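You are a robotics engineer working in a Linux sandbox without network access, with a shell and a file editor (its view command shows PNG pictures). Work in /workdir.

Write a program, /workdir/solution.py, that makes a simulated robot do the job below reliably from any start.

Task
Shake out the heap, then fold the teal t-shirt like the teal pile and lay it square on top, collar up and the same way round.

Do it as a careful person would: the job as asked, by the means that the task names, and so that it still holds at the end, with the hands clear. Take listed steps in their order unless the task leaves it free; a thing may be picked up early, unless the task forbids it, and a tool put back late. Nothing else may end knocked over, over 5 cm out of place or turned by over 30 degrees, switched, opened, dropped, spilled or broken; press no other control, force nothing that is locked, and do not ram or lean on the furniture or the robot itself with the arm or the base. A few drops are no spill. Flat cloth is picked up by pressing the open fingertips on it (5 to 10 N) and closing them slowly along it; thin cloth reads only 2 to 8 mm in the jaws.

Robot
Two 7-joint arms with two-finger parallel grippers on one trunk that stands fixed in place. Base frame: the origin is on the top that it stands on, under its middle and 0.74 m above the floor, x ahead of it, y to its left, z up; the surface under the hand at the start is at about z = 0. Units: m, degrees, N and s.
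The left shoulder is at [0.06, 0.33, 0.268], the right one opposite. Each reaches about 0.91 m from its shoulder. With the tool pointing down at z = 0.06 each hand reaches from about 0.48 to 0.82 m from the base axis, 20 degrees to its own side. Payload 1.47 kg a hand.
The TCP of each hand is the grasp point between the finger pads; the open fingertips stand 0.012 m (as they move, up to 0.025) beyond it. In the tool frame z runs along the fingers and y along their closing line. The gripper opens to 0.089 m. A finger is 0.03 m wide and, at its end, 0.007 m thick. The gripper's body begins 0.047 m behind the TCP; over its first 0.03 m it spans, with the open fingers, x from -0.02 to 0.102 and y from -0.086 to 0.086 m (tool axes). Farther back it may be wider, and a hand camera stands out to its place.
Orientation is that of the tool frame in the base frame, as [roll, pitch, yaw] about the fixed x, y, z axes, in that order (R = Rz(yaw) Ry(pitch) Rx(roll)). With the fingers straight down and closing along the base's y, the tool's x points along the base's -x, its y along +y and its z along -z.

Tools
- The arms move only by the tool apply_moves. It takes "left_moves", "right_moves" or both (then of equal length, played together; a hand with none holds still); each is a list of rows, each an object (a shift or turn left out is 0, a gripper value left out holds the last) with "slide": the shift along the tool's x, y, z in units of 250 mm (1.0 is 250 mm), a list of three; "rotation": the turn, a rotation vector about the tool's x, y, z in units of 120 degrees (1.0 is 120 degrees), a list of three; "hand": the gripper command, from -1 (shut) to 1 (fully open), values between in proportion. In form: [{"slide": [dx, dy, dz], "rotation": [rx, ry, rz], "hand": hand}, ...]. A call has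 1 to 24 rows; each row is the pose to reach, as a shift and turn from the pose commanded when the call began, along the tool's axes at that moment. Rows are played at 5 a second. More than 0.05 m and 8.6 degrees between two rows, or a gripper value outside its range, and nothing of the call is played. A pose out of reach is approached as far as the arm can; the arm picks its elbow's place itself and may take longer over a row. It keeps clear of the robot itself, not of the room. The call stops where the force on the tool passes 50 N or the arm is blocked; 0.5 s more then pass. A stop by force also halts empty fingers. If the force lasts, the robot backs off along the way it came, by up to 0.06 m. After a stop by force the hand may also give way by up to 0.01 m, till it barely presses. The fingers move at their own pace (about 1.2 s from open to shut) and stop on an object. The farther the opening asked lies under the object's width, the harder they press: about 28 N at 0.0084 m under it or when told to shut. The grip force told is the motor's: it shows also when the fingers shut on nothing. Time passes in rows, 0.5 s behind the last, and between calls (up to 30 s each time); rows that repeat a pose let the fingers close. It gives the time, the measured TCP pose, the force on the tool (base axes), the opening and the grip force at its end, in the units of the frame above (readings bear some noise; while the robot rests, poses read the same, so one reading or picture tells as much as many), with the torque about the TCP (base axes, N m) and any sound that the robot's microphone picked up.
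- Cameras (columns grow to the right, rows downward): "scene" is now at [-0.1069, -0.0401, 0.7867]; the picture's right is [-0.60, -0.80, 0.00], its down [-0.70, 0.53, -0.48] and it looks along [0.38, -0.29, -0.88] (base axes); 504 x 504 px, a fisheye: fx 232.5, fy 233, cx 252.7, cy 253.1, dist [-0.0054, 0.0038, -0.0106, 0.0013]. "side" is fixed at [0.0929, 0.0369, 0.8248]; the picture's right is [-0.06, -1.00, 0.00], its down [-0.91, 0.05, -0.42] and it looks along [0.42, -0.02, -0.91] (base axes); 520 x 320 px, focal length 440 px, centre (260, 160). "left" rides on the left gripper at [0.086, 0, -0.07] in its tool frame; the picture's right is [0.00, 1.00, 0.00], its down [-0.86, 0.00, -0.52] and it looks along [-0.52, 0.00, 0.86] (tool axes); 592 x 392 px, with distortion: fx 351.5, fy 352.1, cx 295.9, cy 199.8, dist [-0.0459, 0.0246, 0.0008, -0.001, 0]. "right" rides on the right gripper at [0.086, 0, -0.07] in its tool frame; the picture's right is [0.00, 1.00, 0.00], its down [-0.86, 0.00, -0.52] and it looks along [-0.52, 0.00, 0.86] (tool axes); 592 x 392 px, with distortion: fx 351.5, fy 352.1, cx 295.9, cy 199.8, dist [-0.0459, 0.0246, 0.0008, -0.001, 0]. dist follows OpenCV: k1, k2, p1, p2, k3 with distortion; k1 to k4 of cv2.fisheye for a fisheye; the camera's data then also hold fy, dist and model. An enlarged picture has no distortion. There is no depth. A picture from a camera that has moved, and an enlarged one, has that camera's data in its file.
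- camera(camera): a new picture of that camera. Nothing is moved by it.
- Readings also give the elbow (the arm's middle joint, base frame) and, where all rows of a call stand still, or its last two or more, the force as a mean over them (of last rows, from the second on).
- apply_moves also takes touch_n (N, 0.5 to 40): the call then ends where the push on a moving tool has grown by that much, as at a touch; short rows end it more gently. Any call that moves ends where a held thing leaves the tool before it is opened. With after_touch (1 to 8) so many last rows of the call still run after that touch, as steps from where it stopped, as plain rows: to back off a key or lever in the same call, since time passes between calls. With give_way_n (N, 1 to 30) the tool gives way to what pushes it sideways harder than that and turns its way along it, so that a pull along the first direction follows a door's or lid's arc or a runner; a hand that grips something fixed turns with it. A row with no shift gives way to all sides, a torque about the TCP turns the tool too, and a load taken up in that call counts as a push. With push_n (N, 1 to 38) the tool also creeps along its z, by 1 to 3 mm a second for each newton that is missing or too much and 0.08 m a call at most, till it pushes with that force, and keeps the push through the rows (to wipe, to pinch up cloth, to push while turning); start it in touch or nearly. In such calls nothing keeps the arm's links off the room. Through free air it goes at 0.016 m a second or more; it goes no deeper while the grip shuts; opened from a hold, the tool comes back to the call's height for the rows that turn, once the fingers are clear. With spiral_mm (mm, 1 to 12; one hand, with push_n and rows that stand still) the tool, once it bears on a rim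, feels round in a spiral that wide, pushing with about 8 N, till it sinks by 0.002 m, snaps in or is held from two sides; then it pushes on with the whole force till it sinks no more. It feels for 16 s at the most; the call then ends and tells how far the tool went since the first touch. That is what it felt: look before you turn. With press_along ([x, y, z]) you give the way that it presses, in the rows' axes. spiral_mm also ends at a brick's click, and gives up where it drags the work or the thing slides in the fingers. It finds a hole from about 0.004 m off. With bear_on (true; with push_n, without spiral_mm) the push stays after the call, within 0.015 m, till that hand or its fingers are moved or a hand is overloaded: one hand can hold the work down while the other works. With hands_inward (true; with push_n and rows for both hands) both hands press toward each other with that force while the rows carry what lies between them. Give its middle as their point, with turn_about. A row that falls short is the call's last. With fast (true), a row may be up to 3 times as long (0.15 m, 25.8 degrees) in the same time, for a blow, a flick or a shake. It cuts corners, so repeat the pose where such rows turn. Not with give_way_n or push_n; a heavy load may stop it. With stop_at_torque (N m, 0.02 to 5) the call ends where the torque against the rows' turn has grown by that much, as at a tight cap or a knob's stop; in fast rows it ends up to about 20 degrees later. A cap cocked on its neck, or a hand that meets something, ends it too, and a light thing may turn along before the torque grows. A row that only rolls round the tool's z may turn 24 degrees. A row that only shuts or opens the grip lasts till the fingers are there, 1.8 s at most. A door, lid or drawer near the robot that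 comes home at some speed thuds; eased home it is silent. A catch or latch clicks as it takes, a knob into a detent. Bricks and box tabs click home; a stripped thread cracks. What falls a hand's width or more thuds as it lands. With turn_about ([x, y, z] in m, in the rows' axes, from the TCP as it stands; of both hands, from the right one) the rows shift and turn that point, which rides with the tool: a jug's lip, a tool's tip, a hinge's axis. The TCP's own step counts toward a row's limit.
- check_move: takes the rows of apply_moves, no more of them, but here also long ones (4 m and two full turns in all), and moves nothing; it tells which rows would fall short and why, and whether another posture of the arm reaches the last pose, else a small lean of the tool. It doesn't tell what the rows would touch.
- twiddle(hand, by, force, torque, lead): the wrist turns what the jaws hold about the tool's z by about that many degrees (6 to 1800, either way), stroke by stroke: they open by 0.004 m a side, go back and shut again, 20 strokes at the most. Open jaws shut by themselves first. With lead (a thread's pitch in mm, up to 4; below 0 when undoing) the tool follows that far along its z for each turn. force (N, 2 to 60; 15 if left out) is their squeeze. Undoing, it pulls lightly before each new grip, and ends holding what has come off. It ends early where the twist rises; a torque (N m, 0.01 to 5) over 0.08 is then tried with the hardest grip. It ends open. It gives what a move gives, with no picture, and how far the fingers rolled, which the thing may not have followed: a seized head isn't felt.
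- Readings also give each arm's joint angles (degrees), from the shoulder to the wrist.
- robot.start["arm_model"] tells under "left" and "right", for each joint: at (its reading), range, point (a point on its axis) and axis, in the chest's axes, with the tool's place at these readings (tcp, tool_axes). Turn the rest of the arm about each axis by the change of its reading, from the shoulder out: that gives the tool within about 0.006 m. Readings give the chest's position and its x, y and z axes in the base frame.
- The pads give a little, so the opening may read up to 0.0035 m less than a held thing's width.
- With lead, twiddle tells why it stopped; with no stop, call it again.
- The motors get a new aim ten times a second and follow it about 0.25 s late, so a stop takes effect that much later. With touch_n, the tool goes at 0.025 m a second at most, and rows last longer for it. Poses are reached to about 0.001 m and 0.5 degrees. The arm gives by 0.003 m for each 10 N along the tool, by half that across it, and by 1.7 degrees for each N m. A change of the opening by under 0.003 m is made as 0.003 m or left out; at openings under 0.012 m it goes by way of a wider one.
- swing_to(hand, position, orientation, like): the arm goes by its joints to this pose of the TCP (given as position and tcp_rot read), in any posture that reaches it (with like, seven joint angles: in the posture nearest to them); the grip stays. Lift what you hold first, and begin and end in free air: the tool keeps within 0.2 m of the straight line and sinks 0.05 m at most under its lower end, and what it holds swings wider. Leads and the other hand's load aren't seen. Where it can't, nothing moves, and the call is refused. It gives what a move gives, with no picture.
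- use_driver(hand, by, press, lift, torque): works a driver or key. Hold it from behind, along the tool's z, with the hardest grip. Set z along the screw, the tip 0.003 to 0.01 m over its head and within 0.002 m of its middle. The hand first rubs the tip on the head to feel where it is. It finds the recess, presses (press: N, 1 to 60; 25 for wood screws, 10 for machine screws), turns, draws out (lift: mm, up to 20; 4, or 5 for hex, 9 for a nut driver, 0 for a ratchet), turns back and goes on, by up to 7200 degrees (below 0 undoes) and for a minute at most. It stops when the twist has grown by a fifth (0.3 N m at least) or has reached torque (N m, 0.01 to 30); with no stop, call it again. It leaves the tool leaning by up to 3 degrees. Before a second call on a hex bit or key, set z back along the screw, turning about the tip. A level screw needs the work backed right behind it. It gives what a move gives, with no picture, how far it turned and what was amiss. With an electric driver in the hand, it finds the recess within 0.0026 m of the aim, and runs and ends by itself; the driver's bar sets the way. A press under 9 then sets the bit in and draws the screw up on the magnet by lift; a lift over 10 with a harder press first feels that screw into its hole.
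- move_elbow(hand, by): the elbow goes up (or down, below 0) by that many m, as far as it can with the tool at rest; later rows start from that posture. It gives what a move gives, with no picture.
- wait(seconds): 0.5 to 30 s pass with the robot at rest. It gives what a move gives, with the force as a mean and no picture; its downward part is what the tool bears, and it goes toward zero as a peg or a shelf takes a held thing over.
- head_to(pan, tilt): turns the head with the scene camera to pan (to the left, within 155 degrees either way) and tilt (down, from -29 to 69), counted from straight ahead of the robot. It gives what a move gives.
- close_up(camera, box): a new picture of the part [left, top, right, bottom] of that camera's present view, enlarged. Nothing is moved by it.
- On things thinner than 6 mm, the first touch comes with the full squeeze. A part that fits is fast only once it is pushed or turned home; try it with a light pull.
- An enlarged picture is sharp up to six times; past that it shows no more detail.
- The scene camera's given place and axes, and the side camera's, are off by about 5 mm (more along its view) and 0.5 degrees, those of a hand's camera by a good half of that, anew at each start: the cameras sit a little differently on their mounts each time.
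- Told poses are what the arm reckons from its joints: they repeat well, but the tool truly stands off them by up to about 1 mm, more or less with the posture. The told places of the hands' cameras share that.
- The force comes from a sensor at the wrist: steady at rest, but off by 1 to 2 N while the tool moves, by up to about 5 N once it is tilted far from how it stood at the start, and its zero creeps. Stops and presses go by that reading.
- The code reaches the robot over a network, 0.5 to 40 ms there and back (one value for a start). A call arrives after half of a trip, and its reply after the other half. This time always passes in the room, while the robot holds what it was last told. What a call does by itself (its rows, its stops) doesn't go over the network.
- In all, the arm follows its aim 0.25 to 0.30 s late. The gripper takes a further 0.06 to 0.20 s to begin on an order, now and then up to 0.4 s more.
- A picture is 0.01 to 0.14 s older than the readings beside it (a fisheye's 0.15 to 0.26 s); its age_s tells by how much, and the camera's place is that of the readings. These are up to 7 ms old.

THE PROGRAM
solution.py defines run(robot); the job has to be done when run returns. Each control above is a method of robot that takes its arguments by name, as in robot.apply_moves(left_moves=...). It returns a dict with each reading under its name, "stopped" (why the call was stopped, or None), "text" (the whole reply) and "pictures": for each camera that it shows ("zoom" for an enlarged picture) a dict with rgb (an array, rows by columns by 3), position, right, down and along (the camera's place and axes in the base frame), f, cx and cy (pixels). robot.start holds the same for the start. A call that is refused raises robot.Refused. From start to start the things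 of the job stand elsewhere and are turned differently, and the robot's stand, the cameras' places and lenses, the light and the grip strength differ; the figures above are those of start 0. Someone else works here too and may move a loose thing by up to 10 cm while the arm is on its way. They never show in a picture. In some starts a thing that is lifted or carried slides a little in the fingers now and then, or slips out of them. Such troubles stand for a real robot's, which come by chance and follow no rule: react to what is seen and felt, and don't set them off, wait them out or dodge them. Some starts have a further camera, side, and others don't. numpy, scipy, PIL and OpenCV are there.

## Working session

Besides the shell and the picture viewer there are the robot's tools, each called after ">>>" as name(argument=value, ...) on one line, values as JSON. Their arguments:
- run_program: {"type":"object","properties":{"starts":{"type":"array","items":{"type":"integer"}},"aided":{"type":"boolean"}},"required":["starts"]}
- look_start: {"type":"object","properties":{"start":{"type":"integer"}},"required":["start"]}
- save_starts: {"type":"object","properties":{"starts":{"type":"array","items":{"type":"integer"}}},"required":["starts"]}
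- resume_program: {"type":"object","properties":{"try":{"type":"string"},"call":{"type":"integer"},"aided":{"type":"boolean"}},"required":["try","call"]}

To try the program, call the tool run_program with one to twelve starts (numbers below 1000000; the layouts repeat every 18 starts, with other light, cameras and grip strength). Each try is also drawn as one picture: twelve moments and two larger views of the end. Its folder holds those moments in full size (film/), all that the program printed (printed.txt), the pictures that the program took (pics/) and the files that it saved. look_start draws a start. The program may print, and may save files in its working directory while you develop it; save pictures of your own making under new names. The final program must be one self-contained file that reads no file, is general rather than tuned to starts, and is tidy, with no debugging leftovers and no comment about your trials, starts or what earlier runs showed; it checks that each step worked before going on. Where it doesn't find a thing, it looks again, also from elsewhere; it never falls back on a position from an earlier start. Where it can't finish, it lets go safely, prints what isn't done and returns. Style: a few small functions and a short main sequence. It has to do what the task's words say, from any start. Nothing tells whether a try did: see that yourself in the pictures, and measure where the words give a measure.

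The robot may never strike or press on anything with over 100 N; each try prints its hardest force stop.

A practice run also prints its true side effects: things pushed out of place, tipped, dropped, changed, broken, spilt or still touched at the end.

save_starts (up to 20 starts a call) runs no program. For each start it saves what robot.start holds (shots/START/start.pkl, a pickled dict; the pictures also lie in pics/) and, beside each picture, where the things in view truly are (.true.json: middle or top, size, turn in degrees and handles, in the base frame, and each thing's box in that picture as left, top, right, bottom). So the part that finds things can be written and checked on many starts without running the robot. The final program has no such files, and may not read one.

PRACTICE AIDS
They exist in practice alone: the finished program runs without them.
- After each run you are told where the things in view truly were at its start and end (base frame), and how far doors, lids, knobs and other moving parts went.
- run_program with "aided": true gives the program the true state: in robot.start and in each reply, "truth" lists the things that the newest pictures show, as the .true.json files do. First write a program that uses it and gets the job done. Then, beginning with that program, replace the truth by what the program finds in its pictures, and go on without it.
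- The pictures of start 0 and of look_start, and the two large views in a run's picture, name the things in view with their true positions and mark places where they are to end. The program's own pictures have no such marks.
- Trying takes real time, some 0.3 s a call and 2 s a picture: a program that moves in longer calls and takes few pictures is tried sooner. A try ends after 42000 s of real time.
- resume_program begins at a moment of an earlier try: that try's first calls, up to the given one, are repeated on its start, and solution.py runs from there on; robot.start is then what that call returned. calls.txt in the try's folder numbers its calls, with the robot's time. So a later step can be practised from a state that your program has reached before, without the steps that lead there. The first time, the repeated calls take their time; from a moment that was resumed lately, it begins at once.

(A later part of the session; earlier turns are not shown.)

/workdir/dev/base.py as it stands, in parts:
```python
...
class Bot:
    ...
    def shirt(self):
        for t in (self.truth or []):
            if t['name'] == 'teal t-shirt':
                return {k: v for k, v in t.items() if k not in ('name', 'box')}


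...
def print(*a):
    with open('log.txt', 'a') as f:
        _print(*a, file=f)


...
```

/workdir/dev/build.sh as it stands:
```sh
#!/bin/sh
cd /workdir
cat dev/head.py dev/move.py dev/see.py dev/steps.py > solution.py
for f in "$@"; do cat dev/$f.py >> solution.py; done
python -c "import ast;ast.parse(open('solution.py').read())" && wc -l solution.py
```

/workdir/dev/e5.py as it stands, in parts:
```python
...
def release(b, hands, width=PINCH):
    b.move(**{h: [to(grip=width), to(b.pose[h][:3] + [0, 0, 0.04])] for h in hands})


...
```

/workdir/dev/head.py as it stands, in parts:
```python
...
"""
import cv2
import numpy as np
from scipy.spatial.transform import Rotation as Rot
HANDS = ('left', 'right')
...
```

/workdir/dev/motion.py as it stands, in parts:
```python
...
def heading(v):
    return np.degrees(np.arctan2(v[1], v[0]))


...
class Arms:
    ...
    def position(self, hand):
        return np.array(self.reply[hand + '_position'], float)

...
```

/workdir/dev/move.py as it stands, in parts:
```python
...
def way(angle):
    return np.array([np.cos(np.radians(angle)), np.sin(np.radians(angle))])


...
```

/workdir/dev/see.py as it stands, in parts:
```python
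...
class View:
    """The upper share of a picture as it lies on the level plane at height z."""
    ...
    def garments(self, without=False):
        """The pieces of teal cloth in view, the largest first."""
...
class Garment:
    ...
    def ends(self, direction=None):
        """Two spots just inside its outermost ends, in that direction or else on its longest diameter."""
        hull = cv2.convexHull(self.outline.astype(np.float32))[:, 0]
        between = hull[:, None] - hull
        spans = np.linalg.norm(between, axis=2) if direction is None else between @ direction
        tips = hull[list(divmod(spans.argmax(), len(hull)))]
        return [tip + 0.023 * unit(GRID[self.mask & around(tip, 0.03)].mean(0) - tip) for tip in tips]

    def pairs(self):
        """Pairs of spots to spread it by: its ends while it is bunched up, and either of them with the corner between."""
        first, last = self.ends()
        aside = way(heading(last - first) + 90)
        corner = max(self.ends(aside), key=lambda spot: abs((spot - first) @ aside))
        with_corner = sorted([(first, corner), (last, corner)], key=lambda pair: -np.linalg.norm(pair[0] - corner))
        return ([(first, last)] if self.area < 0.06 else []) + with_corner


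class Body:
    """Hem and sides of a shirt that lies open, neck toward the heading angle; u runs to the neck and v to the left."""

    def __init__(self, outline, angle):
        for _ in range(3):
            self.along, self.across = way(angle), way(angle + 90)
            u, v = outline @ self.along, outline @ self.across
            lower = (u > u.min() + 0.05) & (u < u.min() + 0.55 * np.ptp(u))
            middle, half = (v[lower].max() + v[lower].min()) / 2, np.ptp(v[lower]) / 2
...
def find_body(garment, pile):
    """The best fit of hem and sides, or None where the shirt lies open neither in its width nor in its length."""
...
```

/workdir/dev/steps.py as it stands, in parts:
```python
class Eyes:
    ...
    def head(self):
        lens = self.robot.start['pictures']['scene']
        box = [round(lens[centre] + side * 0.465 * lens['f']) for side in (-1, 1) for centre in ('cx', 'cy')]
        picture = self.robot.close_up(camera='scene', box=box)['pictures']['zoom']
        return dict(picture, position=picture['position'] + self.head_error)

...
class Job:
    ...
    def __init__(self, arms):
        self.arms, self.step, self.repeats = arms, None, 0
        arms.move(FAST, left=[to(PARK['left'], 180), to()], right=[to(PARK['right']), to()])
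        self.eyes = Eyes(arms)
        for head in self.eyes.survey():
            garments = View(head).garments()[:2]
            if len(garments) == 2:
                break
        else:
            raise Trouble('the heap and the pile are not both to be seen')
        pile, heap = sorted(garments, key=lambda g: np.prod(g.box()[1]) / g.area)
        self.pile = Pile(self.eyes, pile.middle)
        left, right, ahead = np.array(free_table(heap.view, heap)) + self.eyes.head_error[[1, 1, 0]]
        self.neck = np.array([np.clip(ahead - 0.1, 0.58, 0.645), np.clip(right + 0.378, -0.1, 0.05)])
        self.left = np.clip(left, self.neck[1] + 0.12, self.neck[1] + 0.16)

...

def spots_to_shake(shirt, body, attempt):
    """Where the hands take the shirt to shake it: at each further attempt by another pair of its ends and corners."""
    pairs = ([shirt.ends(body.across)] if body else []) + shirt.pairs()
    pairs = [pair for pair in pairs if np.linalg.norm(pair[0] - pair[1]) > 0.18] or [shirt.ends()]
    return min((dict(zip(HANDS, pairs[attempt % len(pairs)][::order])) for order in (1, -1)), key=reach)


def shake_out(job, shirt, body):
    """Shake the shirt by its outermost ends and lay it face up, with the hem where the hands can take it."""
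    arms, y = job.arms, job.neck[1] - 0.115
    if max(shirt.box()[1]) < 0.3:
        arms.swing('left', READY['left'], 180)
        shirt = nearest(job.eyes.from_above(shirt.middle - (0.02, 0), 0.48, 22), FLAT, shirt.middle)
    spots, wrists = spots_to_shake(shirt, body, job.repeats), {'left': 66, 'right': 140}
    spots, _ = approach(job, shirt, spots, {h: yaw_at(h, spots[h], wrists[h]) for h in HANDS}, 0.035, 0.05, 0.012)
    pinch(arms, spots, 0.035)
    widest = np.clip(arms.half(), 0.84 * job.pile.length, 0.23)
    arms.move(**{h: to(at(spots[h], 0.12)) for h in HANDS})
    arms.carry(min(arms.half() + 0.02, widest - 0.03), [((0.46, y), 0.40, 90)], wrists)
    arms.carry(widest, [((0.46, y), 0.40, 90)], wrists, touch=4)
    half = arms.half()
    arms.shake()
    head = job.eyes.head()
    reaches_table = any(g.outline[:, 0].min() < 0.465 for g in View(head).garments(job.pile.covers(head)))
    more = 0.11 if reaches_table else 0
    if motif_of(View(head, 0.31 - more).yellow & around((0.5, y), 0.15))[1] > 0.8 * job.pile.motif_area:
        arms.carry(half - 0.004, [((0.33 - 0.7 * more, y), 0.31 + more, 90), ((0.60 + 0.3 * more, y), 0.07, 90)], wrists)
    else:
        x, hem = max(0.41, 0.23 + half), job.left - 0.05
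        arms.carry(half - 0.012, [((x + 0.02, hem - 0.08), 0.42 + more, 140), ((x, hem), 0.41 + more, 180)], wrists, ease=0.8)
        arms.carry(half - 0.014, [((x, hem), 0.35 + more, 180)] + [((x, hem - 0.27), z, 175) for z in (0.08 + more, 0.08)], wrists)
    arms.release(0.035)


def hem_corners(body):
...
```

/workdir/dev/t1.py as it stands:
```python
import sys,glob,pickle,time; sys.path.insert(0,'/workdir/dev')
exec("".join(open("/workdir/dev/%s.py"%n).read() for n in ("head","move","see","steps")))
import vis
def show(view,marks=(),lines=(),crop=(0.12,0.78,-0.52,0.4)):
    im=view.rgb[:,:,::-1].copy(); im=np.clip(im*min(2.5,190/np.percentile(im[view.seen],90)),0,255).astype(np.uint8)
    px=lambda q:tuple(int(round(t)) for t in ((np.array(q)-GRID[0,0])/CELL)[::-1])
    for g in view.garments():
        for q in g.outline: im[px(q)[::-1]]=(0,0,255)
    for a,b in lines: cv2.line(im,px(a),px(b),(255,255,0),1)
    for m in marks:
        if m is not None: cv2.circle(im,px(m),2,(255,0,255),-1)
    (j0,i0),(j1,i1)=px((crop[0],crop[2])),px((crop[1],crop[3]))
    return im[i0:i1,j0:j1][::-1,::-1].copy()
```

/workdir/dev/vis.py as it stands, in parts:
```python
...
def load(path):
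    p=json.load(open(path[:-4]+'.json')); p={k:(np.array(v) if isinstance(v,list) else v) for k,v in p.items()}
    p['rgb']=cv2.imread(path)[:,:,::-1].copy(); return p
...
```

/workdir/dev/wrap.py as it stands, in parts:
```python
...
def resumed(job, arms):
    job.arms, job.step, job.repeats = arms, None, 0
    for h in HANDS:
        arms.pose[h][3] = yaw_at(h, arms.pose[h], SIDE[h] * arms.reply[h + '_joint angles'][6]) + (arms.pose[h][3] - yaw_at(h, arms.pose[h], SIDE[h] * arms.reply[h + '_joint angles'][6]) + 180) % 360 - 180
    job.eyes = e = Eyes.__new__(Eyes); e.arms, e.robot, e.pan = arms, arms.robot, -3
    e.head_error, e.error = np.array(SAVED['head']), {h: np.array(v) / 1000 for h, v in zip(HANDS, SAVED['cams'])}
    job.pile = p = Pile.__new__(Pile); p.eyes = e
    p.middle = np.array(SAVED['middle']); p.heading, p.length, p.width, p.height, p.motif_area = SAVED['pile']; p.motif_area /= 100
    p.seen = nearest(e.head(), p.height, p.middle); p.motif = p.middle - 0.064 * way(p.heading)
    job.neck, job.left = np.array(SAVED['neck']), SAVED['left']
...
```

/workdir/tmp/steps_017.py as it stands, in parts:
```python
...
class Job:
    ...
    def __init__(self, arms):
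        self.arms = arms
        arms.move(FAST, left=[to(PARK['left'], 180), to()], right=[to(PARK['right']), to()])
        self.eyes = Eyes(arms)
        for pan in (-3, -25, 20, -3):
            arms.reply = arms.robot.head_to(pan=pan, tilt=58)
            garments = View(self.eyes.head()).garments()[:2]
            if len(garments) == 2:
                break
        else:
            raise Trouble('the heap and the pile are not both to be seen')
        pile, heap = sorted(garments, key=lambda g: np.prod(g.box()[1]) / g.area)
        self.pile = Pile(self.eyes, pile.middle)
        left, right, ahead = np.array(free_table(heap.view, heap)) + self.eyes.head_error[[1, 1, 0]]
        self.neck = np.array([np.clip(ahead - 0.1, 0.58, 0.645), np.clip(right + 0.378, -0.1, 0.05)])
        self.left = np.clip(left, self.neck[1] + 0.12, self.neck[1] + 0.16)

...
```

View /workdir/tmp/v.png

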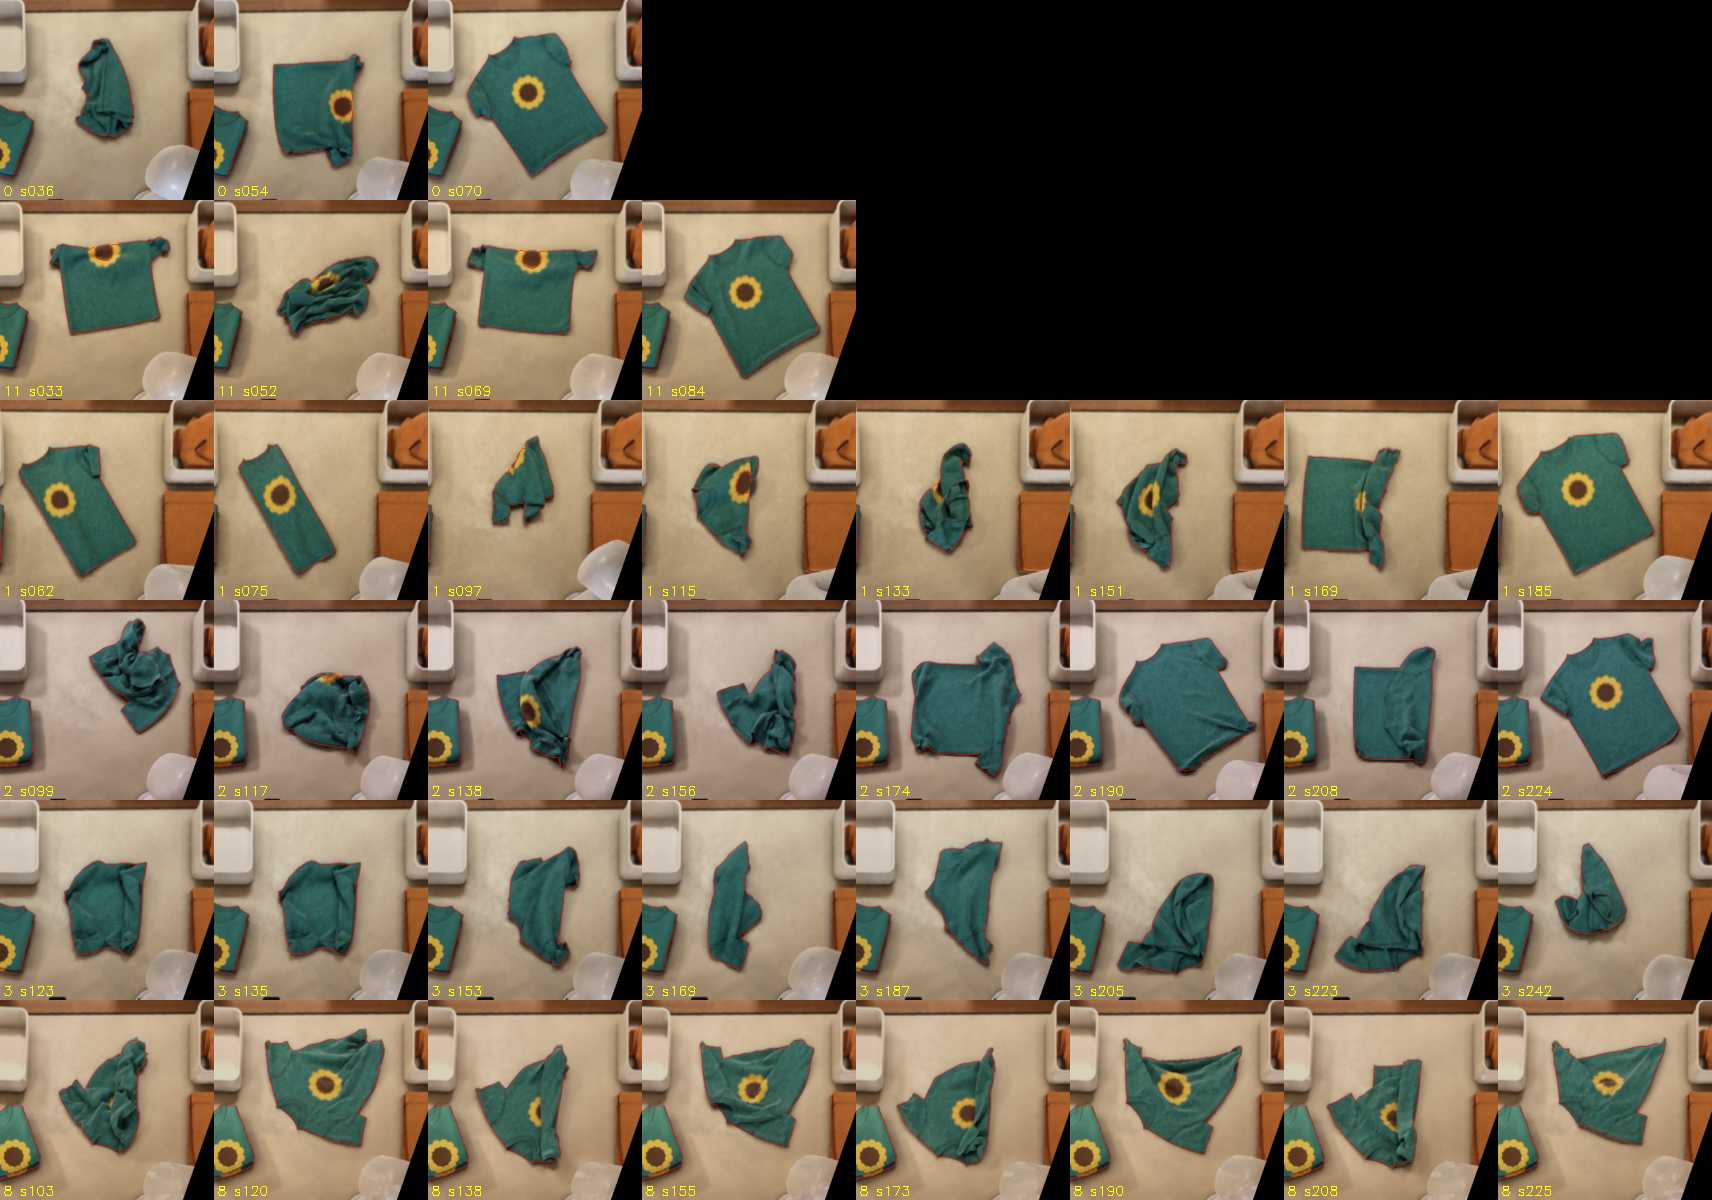

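```bash
cd /workdir; grep -n -B9 -A8 "held thing left" runs/026_start3/log.txt | cut -c1-215 | head -40; grep -n -B5 -A3 "Trying again: the shirt has slipped" runs/026_start3/log.txt | tail -10 | cut -c1-215; grep -l "held thing" runs/*/log.txt runs/*/calls.txt runs/*/printed.txt
```

```text
179- #154 swing t=250.1 real=4999 | [0.36, 0.171, 0.27] w=0.0353 F=[0, 0, 0] [26, -27, 1, 136, 1, 71, 49] | [0.331, -0.539, 0.302] w=0.0344 F=[0, 0, 0] [-16, -28, -18, 130, -9, 77, -175] 
180- #155 swing t=252.1 real=5010 | [0.36, 0.171, 0.27] w=0.0353 F=[0, 0, 0] [26, -27, 1, 136, 1, 71, 49] | [0.4, -0.401, 0.27] w=0.0344 F=[1, 0, 0] [-7, -25, -4, 134, -2, 71, -153] 
181- #156 apply fast t=254.5 real=5023 | [0.514, -0.116, 0.17] w=0.0353 F=[1, 0, 0] [37, 36, 11, 76, -7, 68, 70] | [0.611, -0.296, 0.17] w=0.0344 F=[0, -1, 0] [1, 19, 3, 103, -1, 59, -139] 
182-   offset [-0.02, 0.004] agreement 0.99 spot [0.515, -0.116]
183-   offset [-0.034, 0.007] agreement 0.93 spot [0.611, -0.298]
184- #159 apply fast t=256.4 real=5047 | [0.495, -0.113, 0.068] w=0.0353 F=[0, 0, 0] [37, 40, 10, 88, -8, 53, 72] | [0.577, -0.291, 0.069] w=0.0344 F=[0, -1, 0] [1, 22, 4, 117, -2, 42, -138] 
185- #160 apply t=258.2 real=5089 | [0.495, -0.113, 0.041] w=0.0353 F=[0, 0, 0] [38, 42, 10, 89, -9, 50, 73] | [0.577, -0.291, 0.039] w=0.0344 F=[0, -1, 0] [1, 25, 4, 117, -2, 38, -137] 
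186- #161 apply push_n t=264.9 real=5368 | [0.497, -0.116, 0.028] w=0.0053 F=[1, -2, 7] [38, 44, 10, 89, -9, 48, 72] | [0.579, -0.29, 0.028] w=0.0064 F=[-1, -1, 8] [1, 27, 4, 117, -3, 36, -136] 
187- #162 apply t=266.1 real=5417 | [0.492, -0.111, 0.113] w=0.0045 F=[1, 0, 0] [38, 36, 10, 86, -7, 59, 72] | [0.575, -0.291, 0.115] w=0.0048 F=[0, 0, 0] [-1, 17, 5, 115, -2, 48, -138] 
188: #163 apply t=268.4 real=5506 | [0.46, -0.076, 0.401] w=0.0000 F=[1, 0, 0] [38, 25, 12, 56, -5, 100, 68] | [0.46, -0.313, 0.4] w=0.0048 F=[0, -1, -1] [-2, -13, 4, 103, 1, 91, -141] stopped in row 7 (left hand): 
189:Trying again: stopped in row 7 (left hand): the held thing left the tool; the commanded pose is now the measured one
190-== let_go
191- #164 apply fast t=271.0 real=5580 | [0.412, -0.027, 0.414] w=0.0400 F=[1, 0, 0] [35, 8, 12, 76, -2, 96, 67] | [0.46, -0.313, 0.4] w=0.0048 F=[0, -1, -1] [-2, -13, 4, 103, 1, 91, -141] 
192- #165 apply fast t=273.4 real=5651 | [0.33, 0.421, 0.3] w=0.0400 F=[1, 0, 0] [15, -43, -24, 138, -16, 83, 20] | [0.46, -0.313, 0.4] w=0.0048 F=[1, -1, -1] [-2, -13, 4, 103, 1, 91, -141] 
193- #166 apply fast t=277.0 real=5766 | [0.33, 0.421, 0.3] w=0.0400 F=[1, 0, 0] [15, -43, -24, 138, -16, 83, 20] | [0.6, -0.15, 0.08] w=0.0048 F=[0, 0, 0] [4, 30, 17, 103, -11, 48, -117] 
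194- #167 apply t=279.2 real=5819 | [0.329, 0.421, 0.3] w=0.0440 F=[1, 0, 0] [15, -43, -24, 138, -16, 83, 20] | [0.6, -0.151, 0.08] w=0.0448 F=[0, 0, 0] [4, 30, 17, 103, -11, 48, -117] 
195- #168 apply fast t=280.9 real=5829 | [0.331, 0.42, 0.3] w=0.0440 F=[1, 0, 0] [15, -43, -24, 138, -16, 83, 20] | [0.33, -0.54, 0.3] w=0.0448 F=[0, 0, 0] [-24, -28, -12, 130, -5, 76, -175] 
196-LOOK area 0.052 motif False 0.0000
197-    truth {'own_corners': [[0.554, -0.149, 0.001], [0.36, -0.124, 0.004], [0.193, -0.137, 0.012], [0.461, -0.118, 0.001]], 'neck': [0.359, -0.08, 0.002], 'top_z': 0.057, 'lies_open': 0.36}
--
259-   offset [-0.014, 0.002] agreement 0.93 spot [0.253, -0.012]
260-   offset [-0.016, 0.005] agreement 0.95 spot [0.27, -0.27]
261- #229 apply fast t=384.6 real=8183 | [0.239, -0.01, 0.069] w=0.0353 F=[0, 0, 0] [36, 1, 26, 146, 0, 33, 68] | [0.255, -0.263, 0.07] w=0.0353 F=[0, 0, 0] [9, -34, 14, 174, 11, 46, -145] 
262- #230 apply t=386.4 real=8213 | [0.239, -0.01, 0.039] w=0.0353 F=[1, 0, 0] [36, 6, 25, 147, -6, 27, 72] | [0.255, -0.264, 0.039] w=0.0353 F=[0, 0, 0] [8, -23, 14, 174, 10, 37, -144] 
263- #231 apply push_n t=393.1 real=8438 | [0.24, -0.011, 0.027] w=0.0025 F=[-1, 1, 10] [37, 9, 24, 147, -9, 25, 74] | [0.254, -0.265, 0.031] w=0.0000 F=[0, 1, 8] [8, -21, 15, 175, 9, 34, -144] 
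264- #232 apply t=395.1 real=8514 | [0.24, -0.011, 0.027] w=0.0025 F=[-1, 0, 9] [37, 9, 24, 147, -9, 25, 74] | [0.252, -0.266, 0.035] w=0.0448 F=[0, -1, 0] [8, -23, 14, 175, 10, 36, -144] 
265- #233 apply push_n t=397.8 real=8604 | [0.24, -0.011, 0.027] w=0.0025 F=[-1, 0, 9] [37, 9, 24, 147, -9, 25, 74] | [0.255, -0.264, 0.031] w=0.0017 F=[1, 2, 7] [8, -21, 14, 175, 10, 34, -144] 
266- #234 apply t=399.2 real=8656 | [0.238, -0.009, 0.116] w=0.0025 F=[1, 0, -1] [36, -7, 27, 144, 5, 43, 64] | [0.252, -0.266, 0.116] w=0.0017 F=[0, 0, 0] [11, -52, 10, 175, 9, 58, -144] 
267- #235 apply t=402.4 real=8735 | [0.46, -0.047, 0.4] w=0.0025 F=[1, 0, 0] [30, 20, 19, 64, -7, 98, 70] | [0.459, -0.341, 0.4] w=0.0017 F=[0, 0, -1] [-4, -14, 2, 103, 0, 90, -140] 
268: #236 apply t=404.2 real=8780 | [0.46, -0.015, 0.399] w=0.0025 F=[0, 0, -1] [26, 13, 18, 73, -4, 94, 68] | [0.46, -0.375, 0.4] w=0.0000 F=[0, 0, 0] [-6, -13, -1, 102, 0, 91, -140] stopped in row 1 (right hand): 
269-Trying again: the shirt has slipped out of a hand
270-== let_go
271- #237 apply fast t=406.1 real=8817 | [0.46, -0.015, 0.399] w=0.0025 F=[0, 0, 0] [26, 13, 18, 73, -4, 94, 68] | [0.412, -0.369, 0.413] w=0.0400 F=[0, 0, 0] [-5, -21, -1, 107, 0, 94, -140] 
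272- #238 apply fast t=407.4 real=8843 | [0.46, -0.015, 0.399] w=0.0025 F=[0, 0, 0] [26, 13, 18, 73, -4, 94, 68] | [0.329, -0.541, 0.301] w=0.0400 F=[0, 0, 0] [-13, -29, -20, 130, -10, 77, -162] 
273- #239 apply fast t=411.0 real=8922 | [0.601, -0.149, 0.08] w=0.0025 F=[0, 1, -1] [35, 63, 15, 47, -14, 68, 72] | [0.33, -0.54, 0.301] w=0.0400 F=[0, -1, 0] [-12, -29, -20, 130, -10, 77, -162] 
274- #240 apply t=412.3 real=8948 | [0.6, -0.149, 0.08] w=0.0445 F=[0, 1, 0] [35, 63, 15, 47, -14, 68, 72] | [0.33, -0.54, 0.301] w=0.0448 F=[0, -1, 0] [-12, -29, -20, 130, -10, 77, -162] 
275- #241 apply fast t=415.3 real=8992 | [0.329, 0.42, 0.299] w=0.0445 F=[0, 0, 0] [-5, -40, -10, 139, -6, 80, 14] | [0.33, -0.542, 0.301] w=0.0448 F=[0, 0, 0] [-14, -29, -19, 130, -9, 77, -162] 
276-Traceback (most recent call last):
--
264- #232 apply t=395.1 real=8514 | [0.24, -0.011, 0.027] w=0.0025 F=[-1, 0, 9] [37, 9, 24, 147, -9, 25, 74] | [0.252, -0.266, 0.035] w=0.0448 F=[0, -1, 0] [8, -23, 14, 175, 10, 36, -144] 
265- #233 apply push_n t=397.8 real=8604 | [0.24, -0.011, 0.027] w=0.0025 F=[-1, 0, 9] [37, 9, 24, 147, -9, 25, 74] | [0.255, -0.264, 0.031] w=0.0017 F=[1, 2, 7] [8, -21, 14, 175, 10, 34, -144] 
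266- #234 apply t=399.2 real=8656 | [0.238, -0.009, 0.116] w=0.0025 F=[1, 0, -1] [36, -7, 27, 144, 5, 43, 64] | [0.252, -0.266, 0.116] w=0.0017 F=[0, 0, 0] [11, -52, 10, 175, 9, 58, -144] 
267- #235 apply t=402.4 real=8735 | [0.46, -0.047, 0.4] w=0.0025 F=[1, 0, 0] [30, 20, 19, 64, -7, 98, 70] | [0.459, -0.341, 0.4] w=0.0017 F=[0, 0, -1] [-4, -14, 2, 103, 0, 90, -140] 
268- #236 apply t=404.2 real=8780 | [0.46, -0.015, 0.399] w=0.0025 F=[0, 0, -1] [26, 13, 18, 73, -4, 94, 68] | [0.46, -0.375, 0.4] w=0.0000 F=[0, 0, 0] [-6, -13, -1, 102, 0, 91, -140] stopped in row 1 (right hand): 
269:Trying again: the shirt has slipped out of a hand
270-== let_go
271- #237 apply fast t=406.1 real=8817 | [0.46, -0.015, 0.399] w=0.0025 F=[0, 0, 0] [26, 13, 18, 73, -4, 94, 68] | [0.412, -0.369, 0.413] w=0.0400 F=[0, 0, 0] [-5, -21, -1, 107, 0, 94, -140] 
272- #238 apply fast t=407.4 real=8843 | [0.46, -0.015, 0.399] w=0.0025 F=[0, 0, 0] [26, 13, 18, 73, -4, 94, 68] | [0.329, -0.541, 0.301] w=0.0400 F=[0, 0, 0] [-13, -29, -20, 130, -10, 77, -162] 
runs/008_start9/log.txt
runs/026_start3/log.txt
runs/005_start28/printed.txt
runs/005_start8/printed.txt
runs/008_start9/printed.txt
runs/026_start3/printed.txt
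```

```bash
cd /workdir; grep -B4 -A1 "held thing" runs/008_start9/log.txt | cut -c1-330 | head -24; for s in 28 8; do echo; grep -B2 "held thing" runs/005_start$s/printed.txt | cut -c1-330 | head -8; done
```

```text
s04_laid2 t=53.5 real=1447 | l [0.329, 0.361, 0.297] w=0.0352 F=[-0.2, -0.2, -0.5] | r [0.33, -0.54, 0.3] w=0.0347 F=[-0.1, 0.1, -0.5]
     {'centre': [0.492, -0.214, 0.005], 'top_z': 0.031, 'own_corners': [[0.692, -0.046, 0.002], [0.699, -0.343, 0.002], [0.418, -0.362, 0.008], [0.389, -0.037, 0.001]], 'lies_open': 0.87, 'neck': [0.297, -0.234, 0.002]}
length 0.3993200809021701 hem 0.2970824801296772
pinched t=63.0 real=1775 | l [0.379, -0.051, 0.028] w=0.0064 F=[0.6, -2.7, 6.1] | r [0.405, -0.356, 0.029] w=0.0067 F=[-0.6, 1.9, 6.7]
TROUBLE stopped in row 3 (right hand): the held thing left the tool; the commanded pose is now the measured one

 t=10.0 real=43 | l [0.299, 0.5004, 0.3491] [179.7, -0.2, -0.7] w=0.0888 F=[0.0, 0.3, 0.1] | r [0.4496, -0.3303, 0.0396] [179.8, 0.2, 0.9] w=0.0396 F=[0.1, 0.0, 0.0]
 t=10.8 real=47 | l [0.299, 0.5003, 0.3491] [179.7, -0.2, -0.7] w=0.0888 F=[-0.2, 0.2, 0.0] | r [0.4501, -0.33, 0.024] [-179.8, -0.1, 0.8] w=0.0401 F=[-4.3, -0.7, 8.3]
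stopped: stopped in row 1 (right hand): the held thing left the tool; the commanded pose is now the measured one

 t=9.7 real=42 | l [0.301, 0.5006, 0.3501] [-179.8, -0.2, -1.3] w=0.0888 F=[-0.1, -0.3, 0.2] | r [0.4493, -0.3311, 0.0394] [-179.8, -0.1, 0.8] w=0.0397 F=[0.2, 0.3, 0.4]
 t=10.5 real=45 | l [0.301, 0.5005, 0.3501] [-179.8, -0.2, -1.3] w=0.0888 F=[-0.1, -0.3, 0.1] | r [0.4508, -0.3306, 0.024] [-179.9, 0.0, 0.7] w=0.0399 F=[-3.2, -0.7, 9.6]
stopped: stopped in row 1 (right hand): the held thing left the tool; the commanded pose is now the measured one
```

```bash
cd /workdir; python - <<'E'
s=open('dev/see.py').read()
a="key=lambda pair: -np.linalg.norm(pair[0] - corner))"; assert a in s
s=s.replace(a,"key=lambda pair: np.linalg.norm(pair[0] - corner))"); open('dev/see.py','w').write(s)
s=open('dev/steps.py').read()
a="pairs[attempt % len(pairs)]"; assert a in s
s=s.replace(a,"pairs[attempt // 2 % len(pairs)]").replace("at each further attempt by another pair","after every two attempts by another pair"); open('dev/steps.py','w').write(s)
E
cat > dev/t27.py <<'E'
exec(open('/workdir/dev/t1.py').read())
class Pl: width=0.178; length=0.215
names=['HA','HB','SB','SA']
for d in sys.argv[1:]:
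  for f in sorted(glob.glob('/workdir/runs/%s/*look_scene.pkl'%d))[1:]:
    p,t,r=pickle.load(open(f,'rb')); T=[x for x in t if x['name']=='teal t-shirt']
    gs=[g for g in View(p).garments() if g.middle[1]<0.08]
    if not T or not gs: continue
    g=gs[0]; b=find_body(g,Pl)
    if b is not None and b.fault<0.0025: continue
    own=np.array(T[0]['own_corners'])[:,:2]
    def nm(q):
        dd=np.linalg.norm(own-q+0.008*np.array([1,0]),axis=1); return '%s%d'%(names[dd.argmin()],dd.min()*100)
    print(f[14:31],'%.3f'%g.area,'body' if b else '    ',['%s-%s %.2f'%(nm(a),nm(c),np.linalg.norm(a-c)) for a,c in g.pairs()])
E
python dev/t27.py 026_start8 026_start3 026_start2 026_start1 025_start54
```

```text
026_start8/s067_l 0.067 body ['SA10-SB0 0.14', 'HA1-SB0 0.37']
026_start8/s085_l 0.085      ['SA1-HA1 0.30', 'SB2-HA1 0.36']
026_start8/s103_l 0.068      ['SA12-SB2 0.26', 'HB1-SB2 0.30']
026_start8/s120_l 0.114      ['SA1-HA1 0.34', 'SB1-HA1 0.37']
026_start8/s138_l 0.076      ['SA8-SB1 0.28', 'HB1-SB1 0.30']
026_start8/s155_l 0.096      ['SA1-HA1 0.32', 'SB1-HA1 0.36']
026_start8/s173_l 0.081      ['SA6-SB1 0.20', 'HA4-SB1 0.35']
026_start8/s190_l 0.098      ['SA1-HA2 0.36', 'SB1-HA2 0.38']
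026_start8/s208_l 0.077      ['SA14-SB1 0.20', 'HA2-SB1 0.32']
026_start8/s225_l 0.092      ['SA1-HA1 0.33', 'SB2-HA1 0.36']
026_start3/s051_l 0.052      ['SB5-HA4 0.37', 'SB5-SA2 0.20', 'HA4-SA2 0.21']
026_start3/s069_l 0.068      ['HA1-HB1 0.26', 'SB2-HB1 0.29']
026_start3/s087_l 0.075 body ['HA6-SA7 0.22', 'SB3-SA7 0.23']
026_start3/s099_l 0.075 body ['HA6-SA7 0.22', 'SB3-SA7 0.23']
026_start3/s111_l 0.075 body ['HA6-SA7 0.22', 'SB3-SA7 0.23']
026_start3/s123_l 0.075 body ['HA6-SA7 0.22', 'SB3-SA7 0.23']
026_start3/s135_l 0.075 body ['HA6-SA7 0.22', 'SB3-SA7 0.23']
026_start3/s153_l 0.065      ['HA13-HB6 0.21', 'SB0-HB6 0.30']
026_start3/s169_l 0.052      ['HA6-SB2 0.40', 'SB2-HB7 0.14', 'HA6-HB7 0.30']
026_start3/s187_l 0.067      ['HA1-HB1 0.25', 'SB3-HB1 0.29']
026_start3/s205_l 0.069      ['SB2-HB3 0.25', 'HA3-HB3 0.28']
026_start3/s223_l 0.068      ['SB2-HB4 0.26', 'HA3-HB4 0.28']
026_start3/s242_l 0.043      ['HB2-SB2 0.27', 'HB2-SA8 0.12', 'SB2-SA8 0.23']
026_start2/s081_l 0.042      ['HA4-SA10 0.40', 'SA10-SB0 0.14', 'HA4-SB0 0.32']
026_start2/s099_l 0.064      ['HB6-HA11 0.18', 'SA2-HA11 0.28']
026_start2/s117_l 0.062      ['SB10-HB9 0.22', 'SA3-HB9 0.24']
026_start2/s138_l 0.075      ['HB8-SB1 0.27', 'SA2-SB1 0.35']
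026_start2/s156_l 0.060      ['SB6-HB7 0.32', 'HB7-SA3 0.24', 'SB6-SA3 0.28']
026_start2/s174_l 0.119 body ['HB3-SB5 0.28', 'SA2-SB5 0.39']
026_start2/s190_l 0.132 body ['HA1-SA3 0.32', 'SB4-SA3 0.33']
026_start1/s097_l 0.038      ['SB16-SA1 0.29', 'SB16-HB4 0.18', 'SA1-HB4 0.20']
026_start1/s115_l 0.049      ['HB7-SA1 0.31', 'HB7-SB3 0.21', 'SA1-SB3 0.26']
026_start1/s133_l 0.045      ['SA4-SB1 0.34', 'SB1-HB13 0.16', 'SA4-HB13 0.22']
026_start1/s151_l 0.055      ['SA2-SB1 0.38', 'SA2-HA2 0.24', 'SB1-HA2 0.26']
025_start54/s067_ 0.068 body ['HA1-HB3 0.13', 'SA10-HB3 0.39']
025_start54/s084_ 0.097      ['HB8-SB2 0.24', 'SA2-SB2 0.36']
025_start54/s099_ 0.108      ['HA6-SA1 0.25', 'SB1-SA1 0.32']
025_start54/s117_ 0.055      ['SA1-SB1 0.37', 'SA1-HB1 0.23', 'SB1-HB1 0.25']
025_start54/s135_ 0.074      ['HA1-HB2 0.27', 'SB0-HB2 0.30']
025_start54/s153_ 0.098      ['HA2-SA5 0.29', 'SB2-SA5 0.31']
025_start54/s171_ 0.088      ['SA3-SB6 0.23', 'HB4-SB6 0.30']
025_start54/s189_ 0.095 body ['HB0-SB1 0.24', 'SA4-SB1 0.28']
```

```bash
cd /workdir; python - <<'E'
s=open('dev/see.py').read()
a=s.index("    def pairs(self):"); b=s.index("class Body")
s=s[:a]+'''    def pairs(self):
        """The pairs among its two ends and the corner that stands out most between them, the shortest first."""
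        first, last = self.ends()
        aside = way(heading(last - first) + 90)
        corner = max(self.ends(aside), key=lambda spot: abs((spot - first) @ aside))
        return sorted([(first, last), (first, corner), (last, corner)], key=lambda pair: math.dist(*pair))


'''+s[b:]
open('dev/see.py','w').write(s)
s=open('dev/head.py').read()
s=s.replace('import cv2\n','import math\n\nimport cv2\n'); open('dev/head.py','w').write(s)
s=open('dev/steps.py').read()
def rep(a,b):
    global s
    assert s.count(a)==1,a
    s=s.replace(a,b)
a=s.index("def spots_to_shake("); b=s.index("def shake_out(")
s=s[:a]+'''def spots_to_shake(job, shirt, body):
    """Where the hands take the shirt to shake it: by its ends, and at further attempts by other spots than the last time."""
    if job.repeats:
        pairs = [pair for pair in shirt.pairs() if any(all(math.dist(spot, p) > 0.1 for p in job.released) for spot in pair)]
    else:
        pairs = [shirt.ends(body.across)] if body else []
    pairs = [pair for pair in pairs if math.dist(*pair) > 0.17] or [shirt.ends()]
    return min((dict(zip(HANDS, pairs[job.repeats // 2 % len(pairs)][::order])) for order in (1, -1)), key=reach)


'''+s[b:]
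rep("spots_to_shake(shirt, body, job.repeats)","spots_to_shake(job, shirt, body)")
rep("""    arms.release(0.035)
""","""    arms.release(0.035)
    job.released = [arms.position(h)[:2] for h in HANDS]
""")
rep("self.arms, self.step, self.repeats = arms, None, 0","self.arms = arms\n        self.step, self.repeats, self.released = None, 0, []")
open('dev/steps.py','w').write(s)
s=open('dev/wrap.py').read()
rep("job.arms, job.step, job.repeats = arms, None, 0","job.arms, job.step, job.repeats, job.released = arms, None, 0, []")
open('dev/wrap.py','w').write(s)
E
dev/build.sh var wrap; python dev/smoke.py 2>&1 | grep -v END | tail; grep -n -A14 "== lay_flat" runs/026_start3/log.txt | sed -n 18,36p | cut -c1-200
```

```text
925 solution.py
The shirt lies folded on the pile.

166.79999999999998 112
The shirt lies folded on the pile.
The shirt lies folded on the pile.

169.95000000000005 113
96- #88 swing t=149.7 real=3695 | [0.36, 0.171, 0.27] w=0.0347 F=[0, 0, 0] [28, -27, 0, 136, 0, 71, 23] | [0.33, -0.54, 0.301] w=0.0347 F=[0, 0, 0] [-14, -29, -19, 130, -10, 77, -175] 
97- #89 swing t=153.8 real=3714 | [0.36, 0.171, 0.27] w=0.0347 F=[0, 0, 0] [28, -27, 0, 136, 0, 71, 23] | [0.4, -0.4, 0.269] w=0.0347 F=[0, -1, 0] [-12, -25, 0, 134, 0, 71, -7] 
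98- #90 apply fast t=156.2 real=3725 | [0.294, -0.273, 0.169] w=0.0300 F=[0, 0, 0] [54, 40, 22, 72, -15, 70, 72] | [0.561, -0.294, 0.172] w=0.0300 F=[0, -1, 0] [-5, 9, 9, 115, -2, 55, 10] 
99-   offset [-0.017, 0.004] agreement 0.96 spot [0.294, -0.272]
100-   offset [-0.036, 0.017] agreement 0.95 spot [0.561, -0.294]
101-Trying again: the shirt has been moved
102-== let_go
103- #93 apply fast t=157.7 real=3733 | [0.265, -0.2, 0.212] w=0.0400 F=[1, 0, 0] [48, 21, 25, 94, -10, 67, 70] | [0.561, -0.294, 0.172] w=0.0300 F=[0, -1, 0] [-5, 9, 9, 115, -2, 55, 10] 
104- #94 apply fast t=160.4 real=3747 | [0.331, 0.419, 0.299] w=0.0400 F=[0, 0, 0] [19, -44, -26, 138, -18, 84, -3] | [0.562, -0.294, 0.172] w=0.0300 F=[0, 0, 0] [-5, 9, 9, 115, -2, 55, 10] 
105- #95 apply fast t=162.4 real=3756 | [0.331, 0.419, 0.299] w=0.0400 F=[0, 0, 0] [19, -44, -26, 138, -18, 84, -3] | [0.501, -0.298, 0.212] w=0.0400 F=[0, -1, 0] [-5, -4, 9, 124, 1, 60, 9] 
106- #96 apply fast t=163.8 real=3762 | [0.331, 0.419, 0.299] w=0.0400 F=[0, 0, 0] [19, -44, -26, 138, -18, 84, -3] | [0.331, -0.54, 0.3] w=0.0400 F=[0, -1, 0] [-20, -28, -15, 130, -7, 76, -27] 
107- #97 apply t=165.8 real=3771 | [0.331, 0.42, 0.3] w=0.0440 F=[0, 0, 0] [19, -44, -26, 138, -18, 84, -3] | [0.331, -0.54, 0.301] w=0.0440 F=[0, 0, 0] [-20, -28, -15, 130, -7, 77, -27] 
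108- #98 apply fast t=166.8 real=3775 | [0.33, 0.42, 0.299] w=0.0440 F=[0, 0, 0] [19, -44, -26, 138, -18, 84, -3] | [0.331, -0.539, 0.3] w=0.0440 F=[0, 0, 0] [-20, -28, -15, 131, -7, 76, -26] 
109-LOOK area 0.075 motif False 0.0000 fault 0.0035 w 0.303 head 84.4 len 0.275 corners [[0.275, -0.286], [0.577, -0.311]] hem [0.137, -0.165] most [0.172, -0.167]
--
111:== lay_flat
112- #100 swing t=169.0 real=3787 | [0.36, 0.171, 0.27] w=0.0440 F=[0, 1, 0] [27, -27, 1, 136, 0, 71, 23] | [0.331, -0.54, 0.3] w=0.0440 F=[1, -1, -1] [-20, -28, -15, 131, -7, 76, -27] 
113- #101 swing t=170.9 real=3796 | [0.36, 0.171, 0.27] w=0.0440 F=[0, 1, 0] [27, -27, 1, 136, 0, 71, 23] | [0.4, -0.4, 0.27] w=0.0440 F=[0, 0, 0] [-12, -25, 0, 134, 0, 71, -7] 
114- #102 apply fast t=172.6 real=3804 | [0.293, -0.272, 0.169] w=0.0300 F=[0, 0, 0] [55, 40, 21, 72, -14, 70, 71] | [0.56, -0.293, 0.17] w=0.0300 F=[0, -1, 0] [-5, 10, 9, 115, -2, 55, 10] 
```

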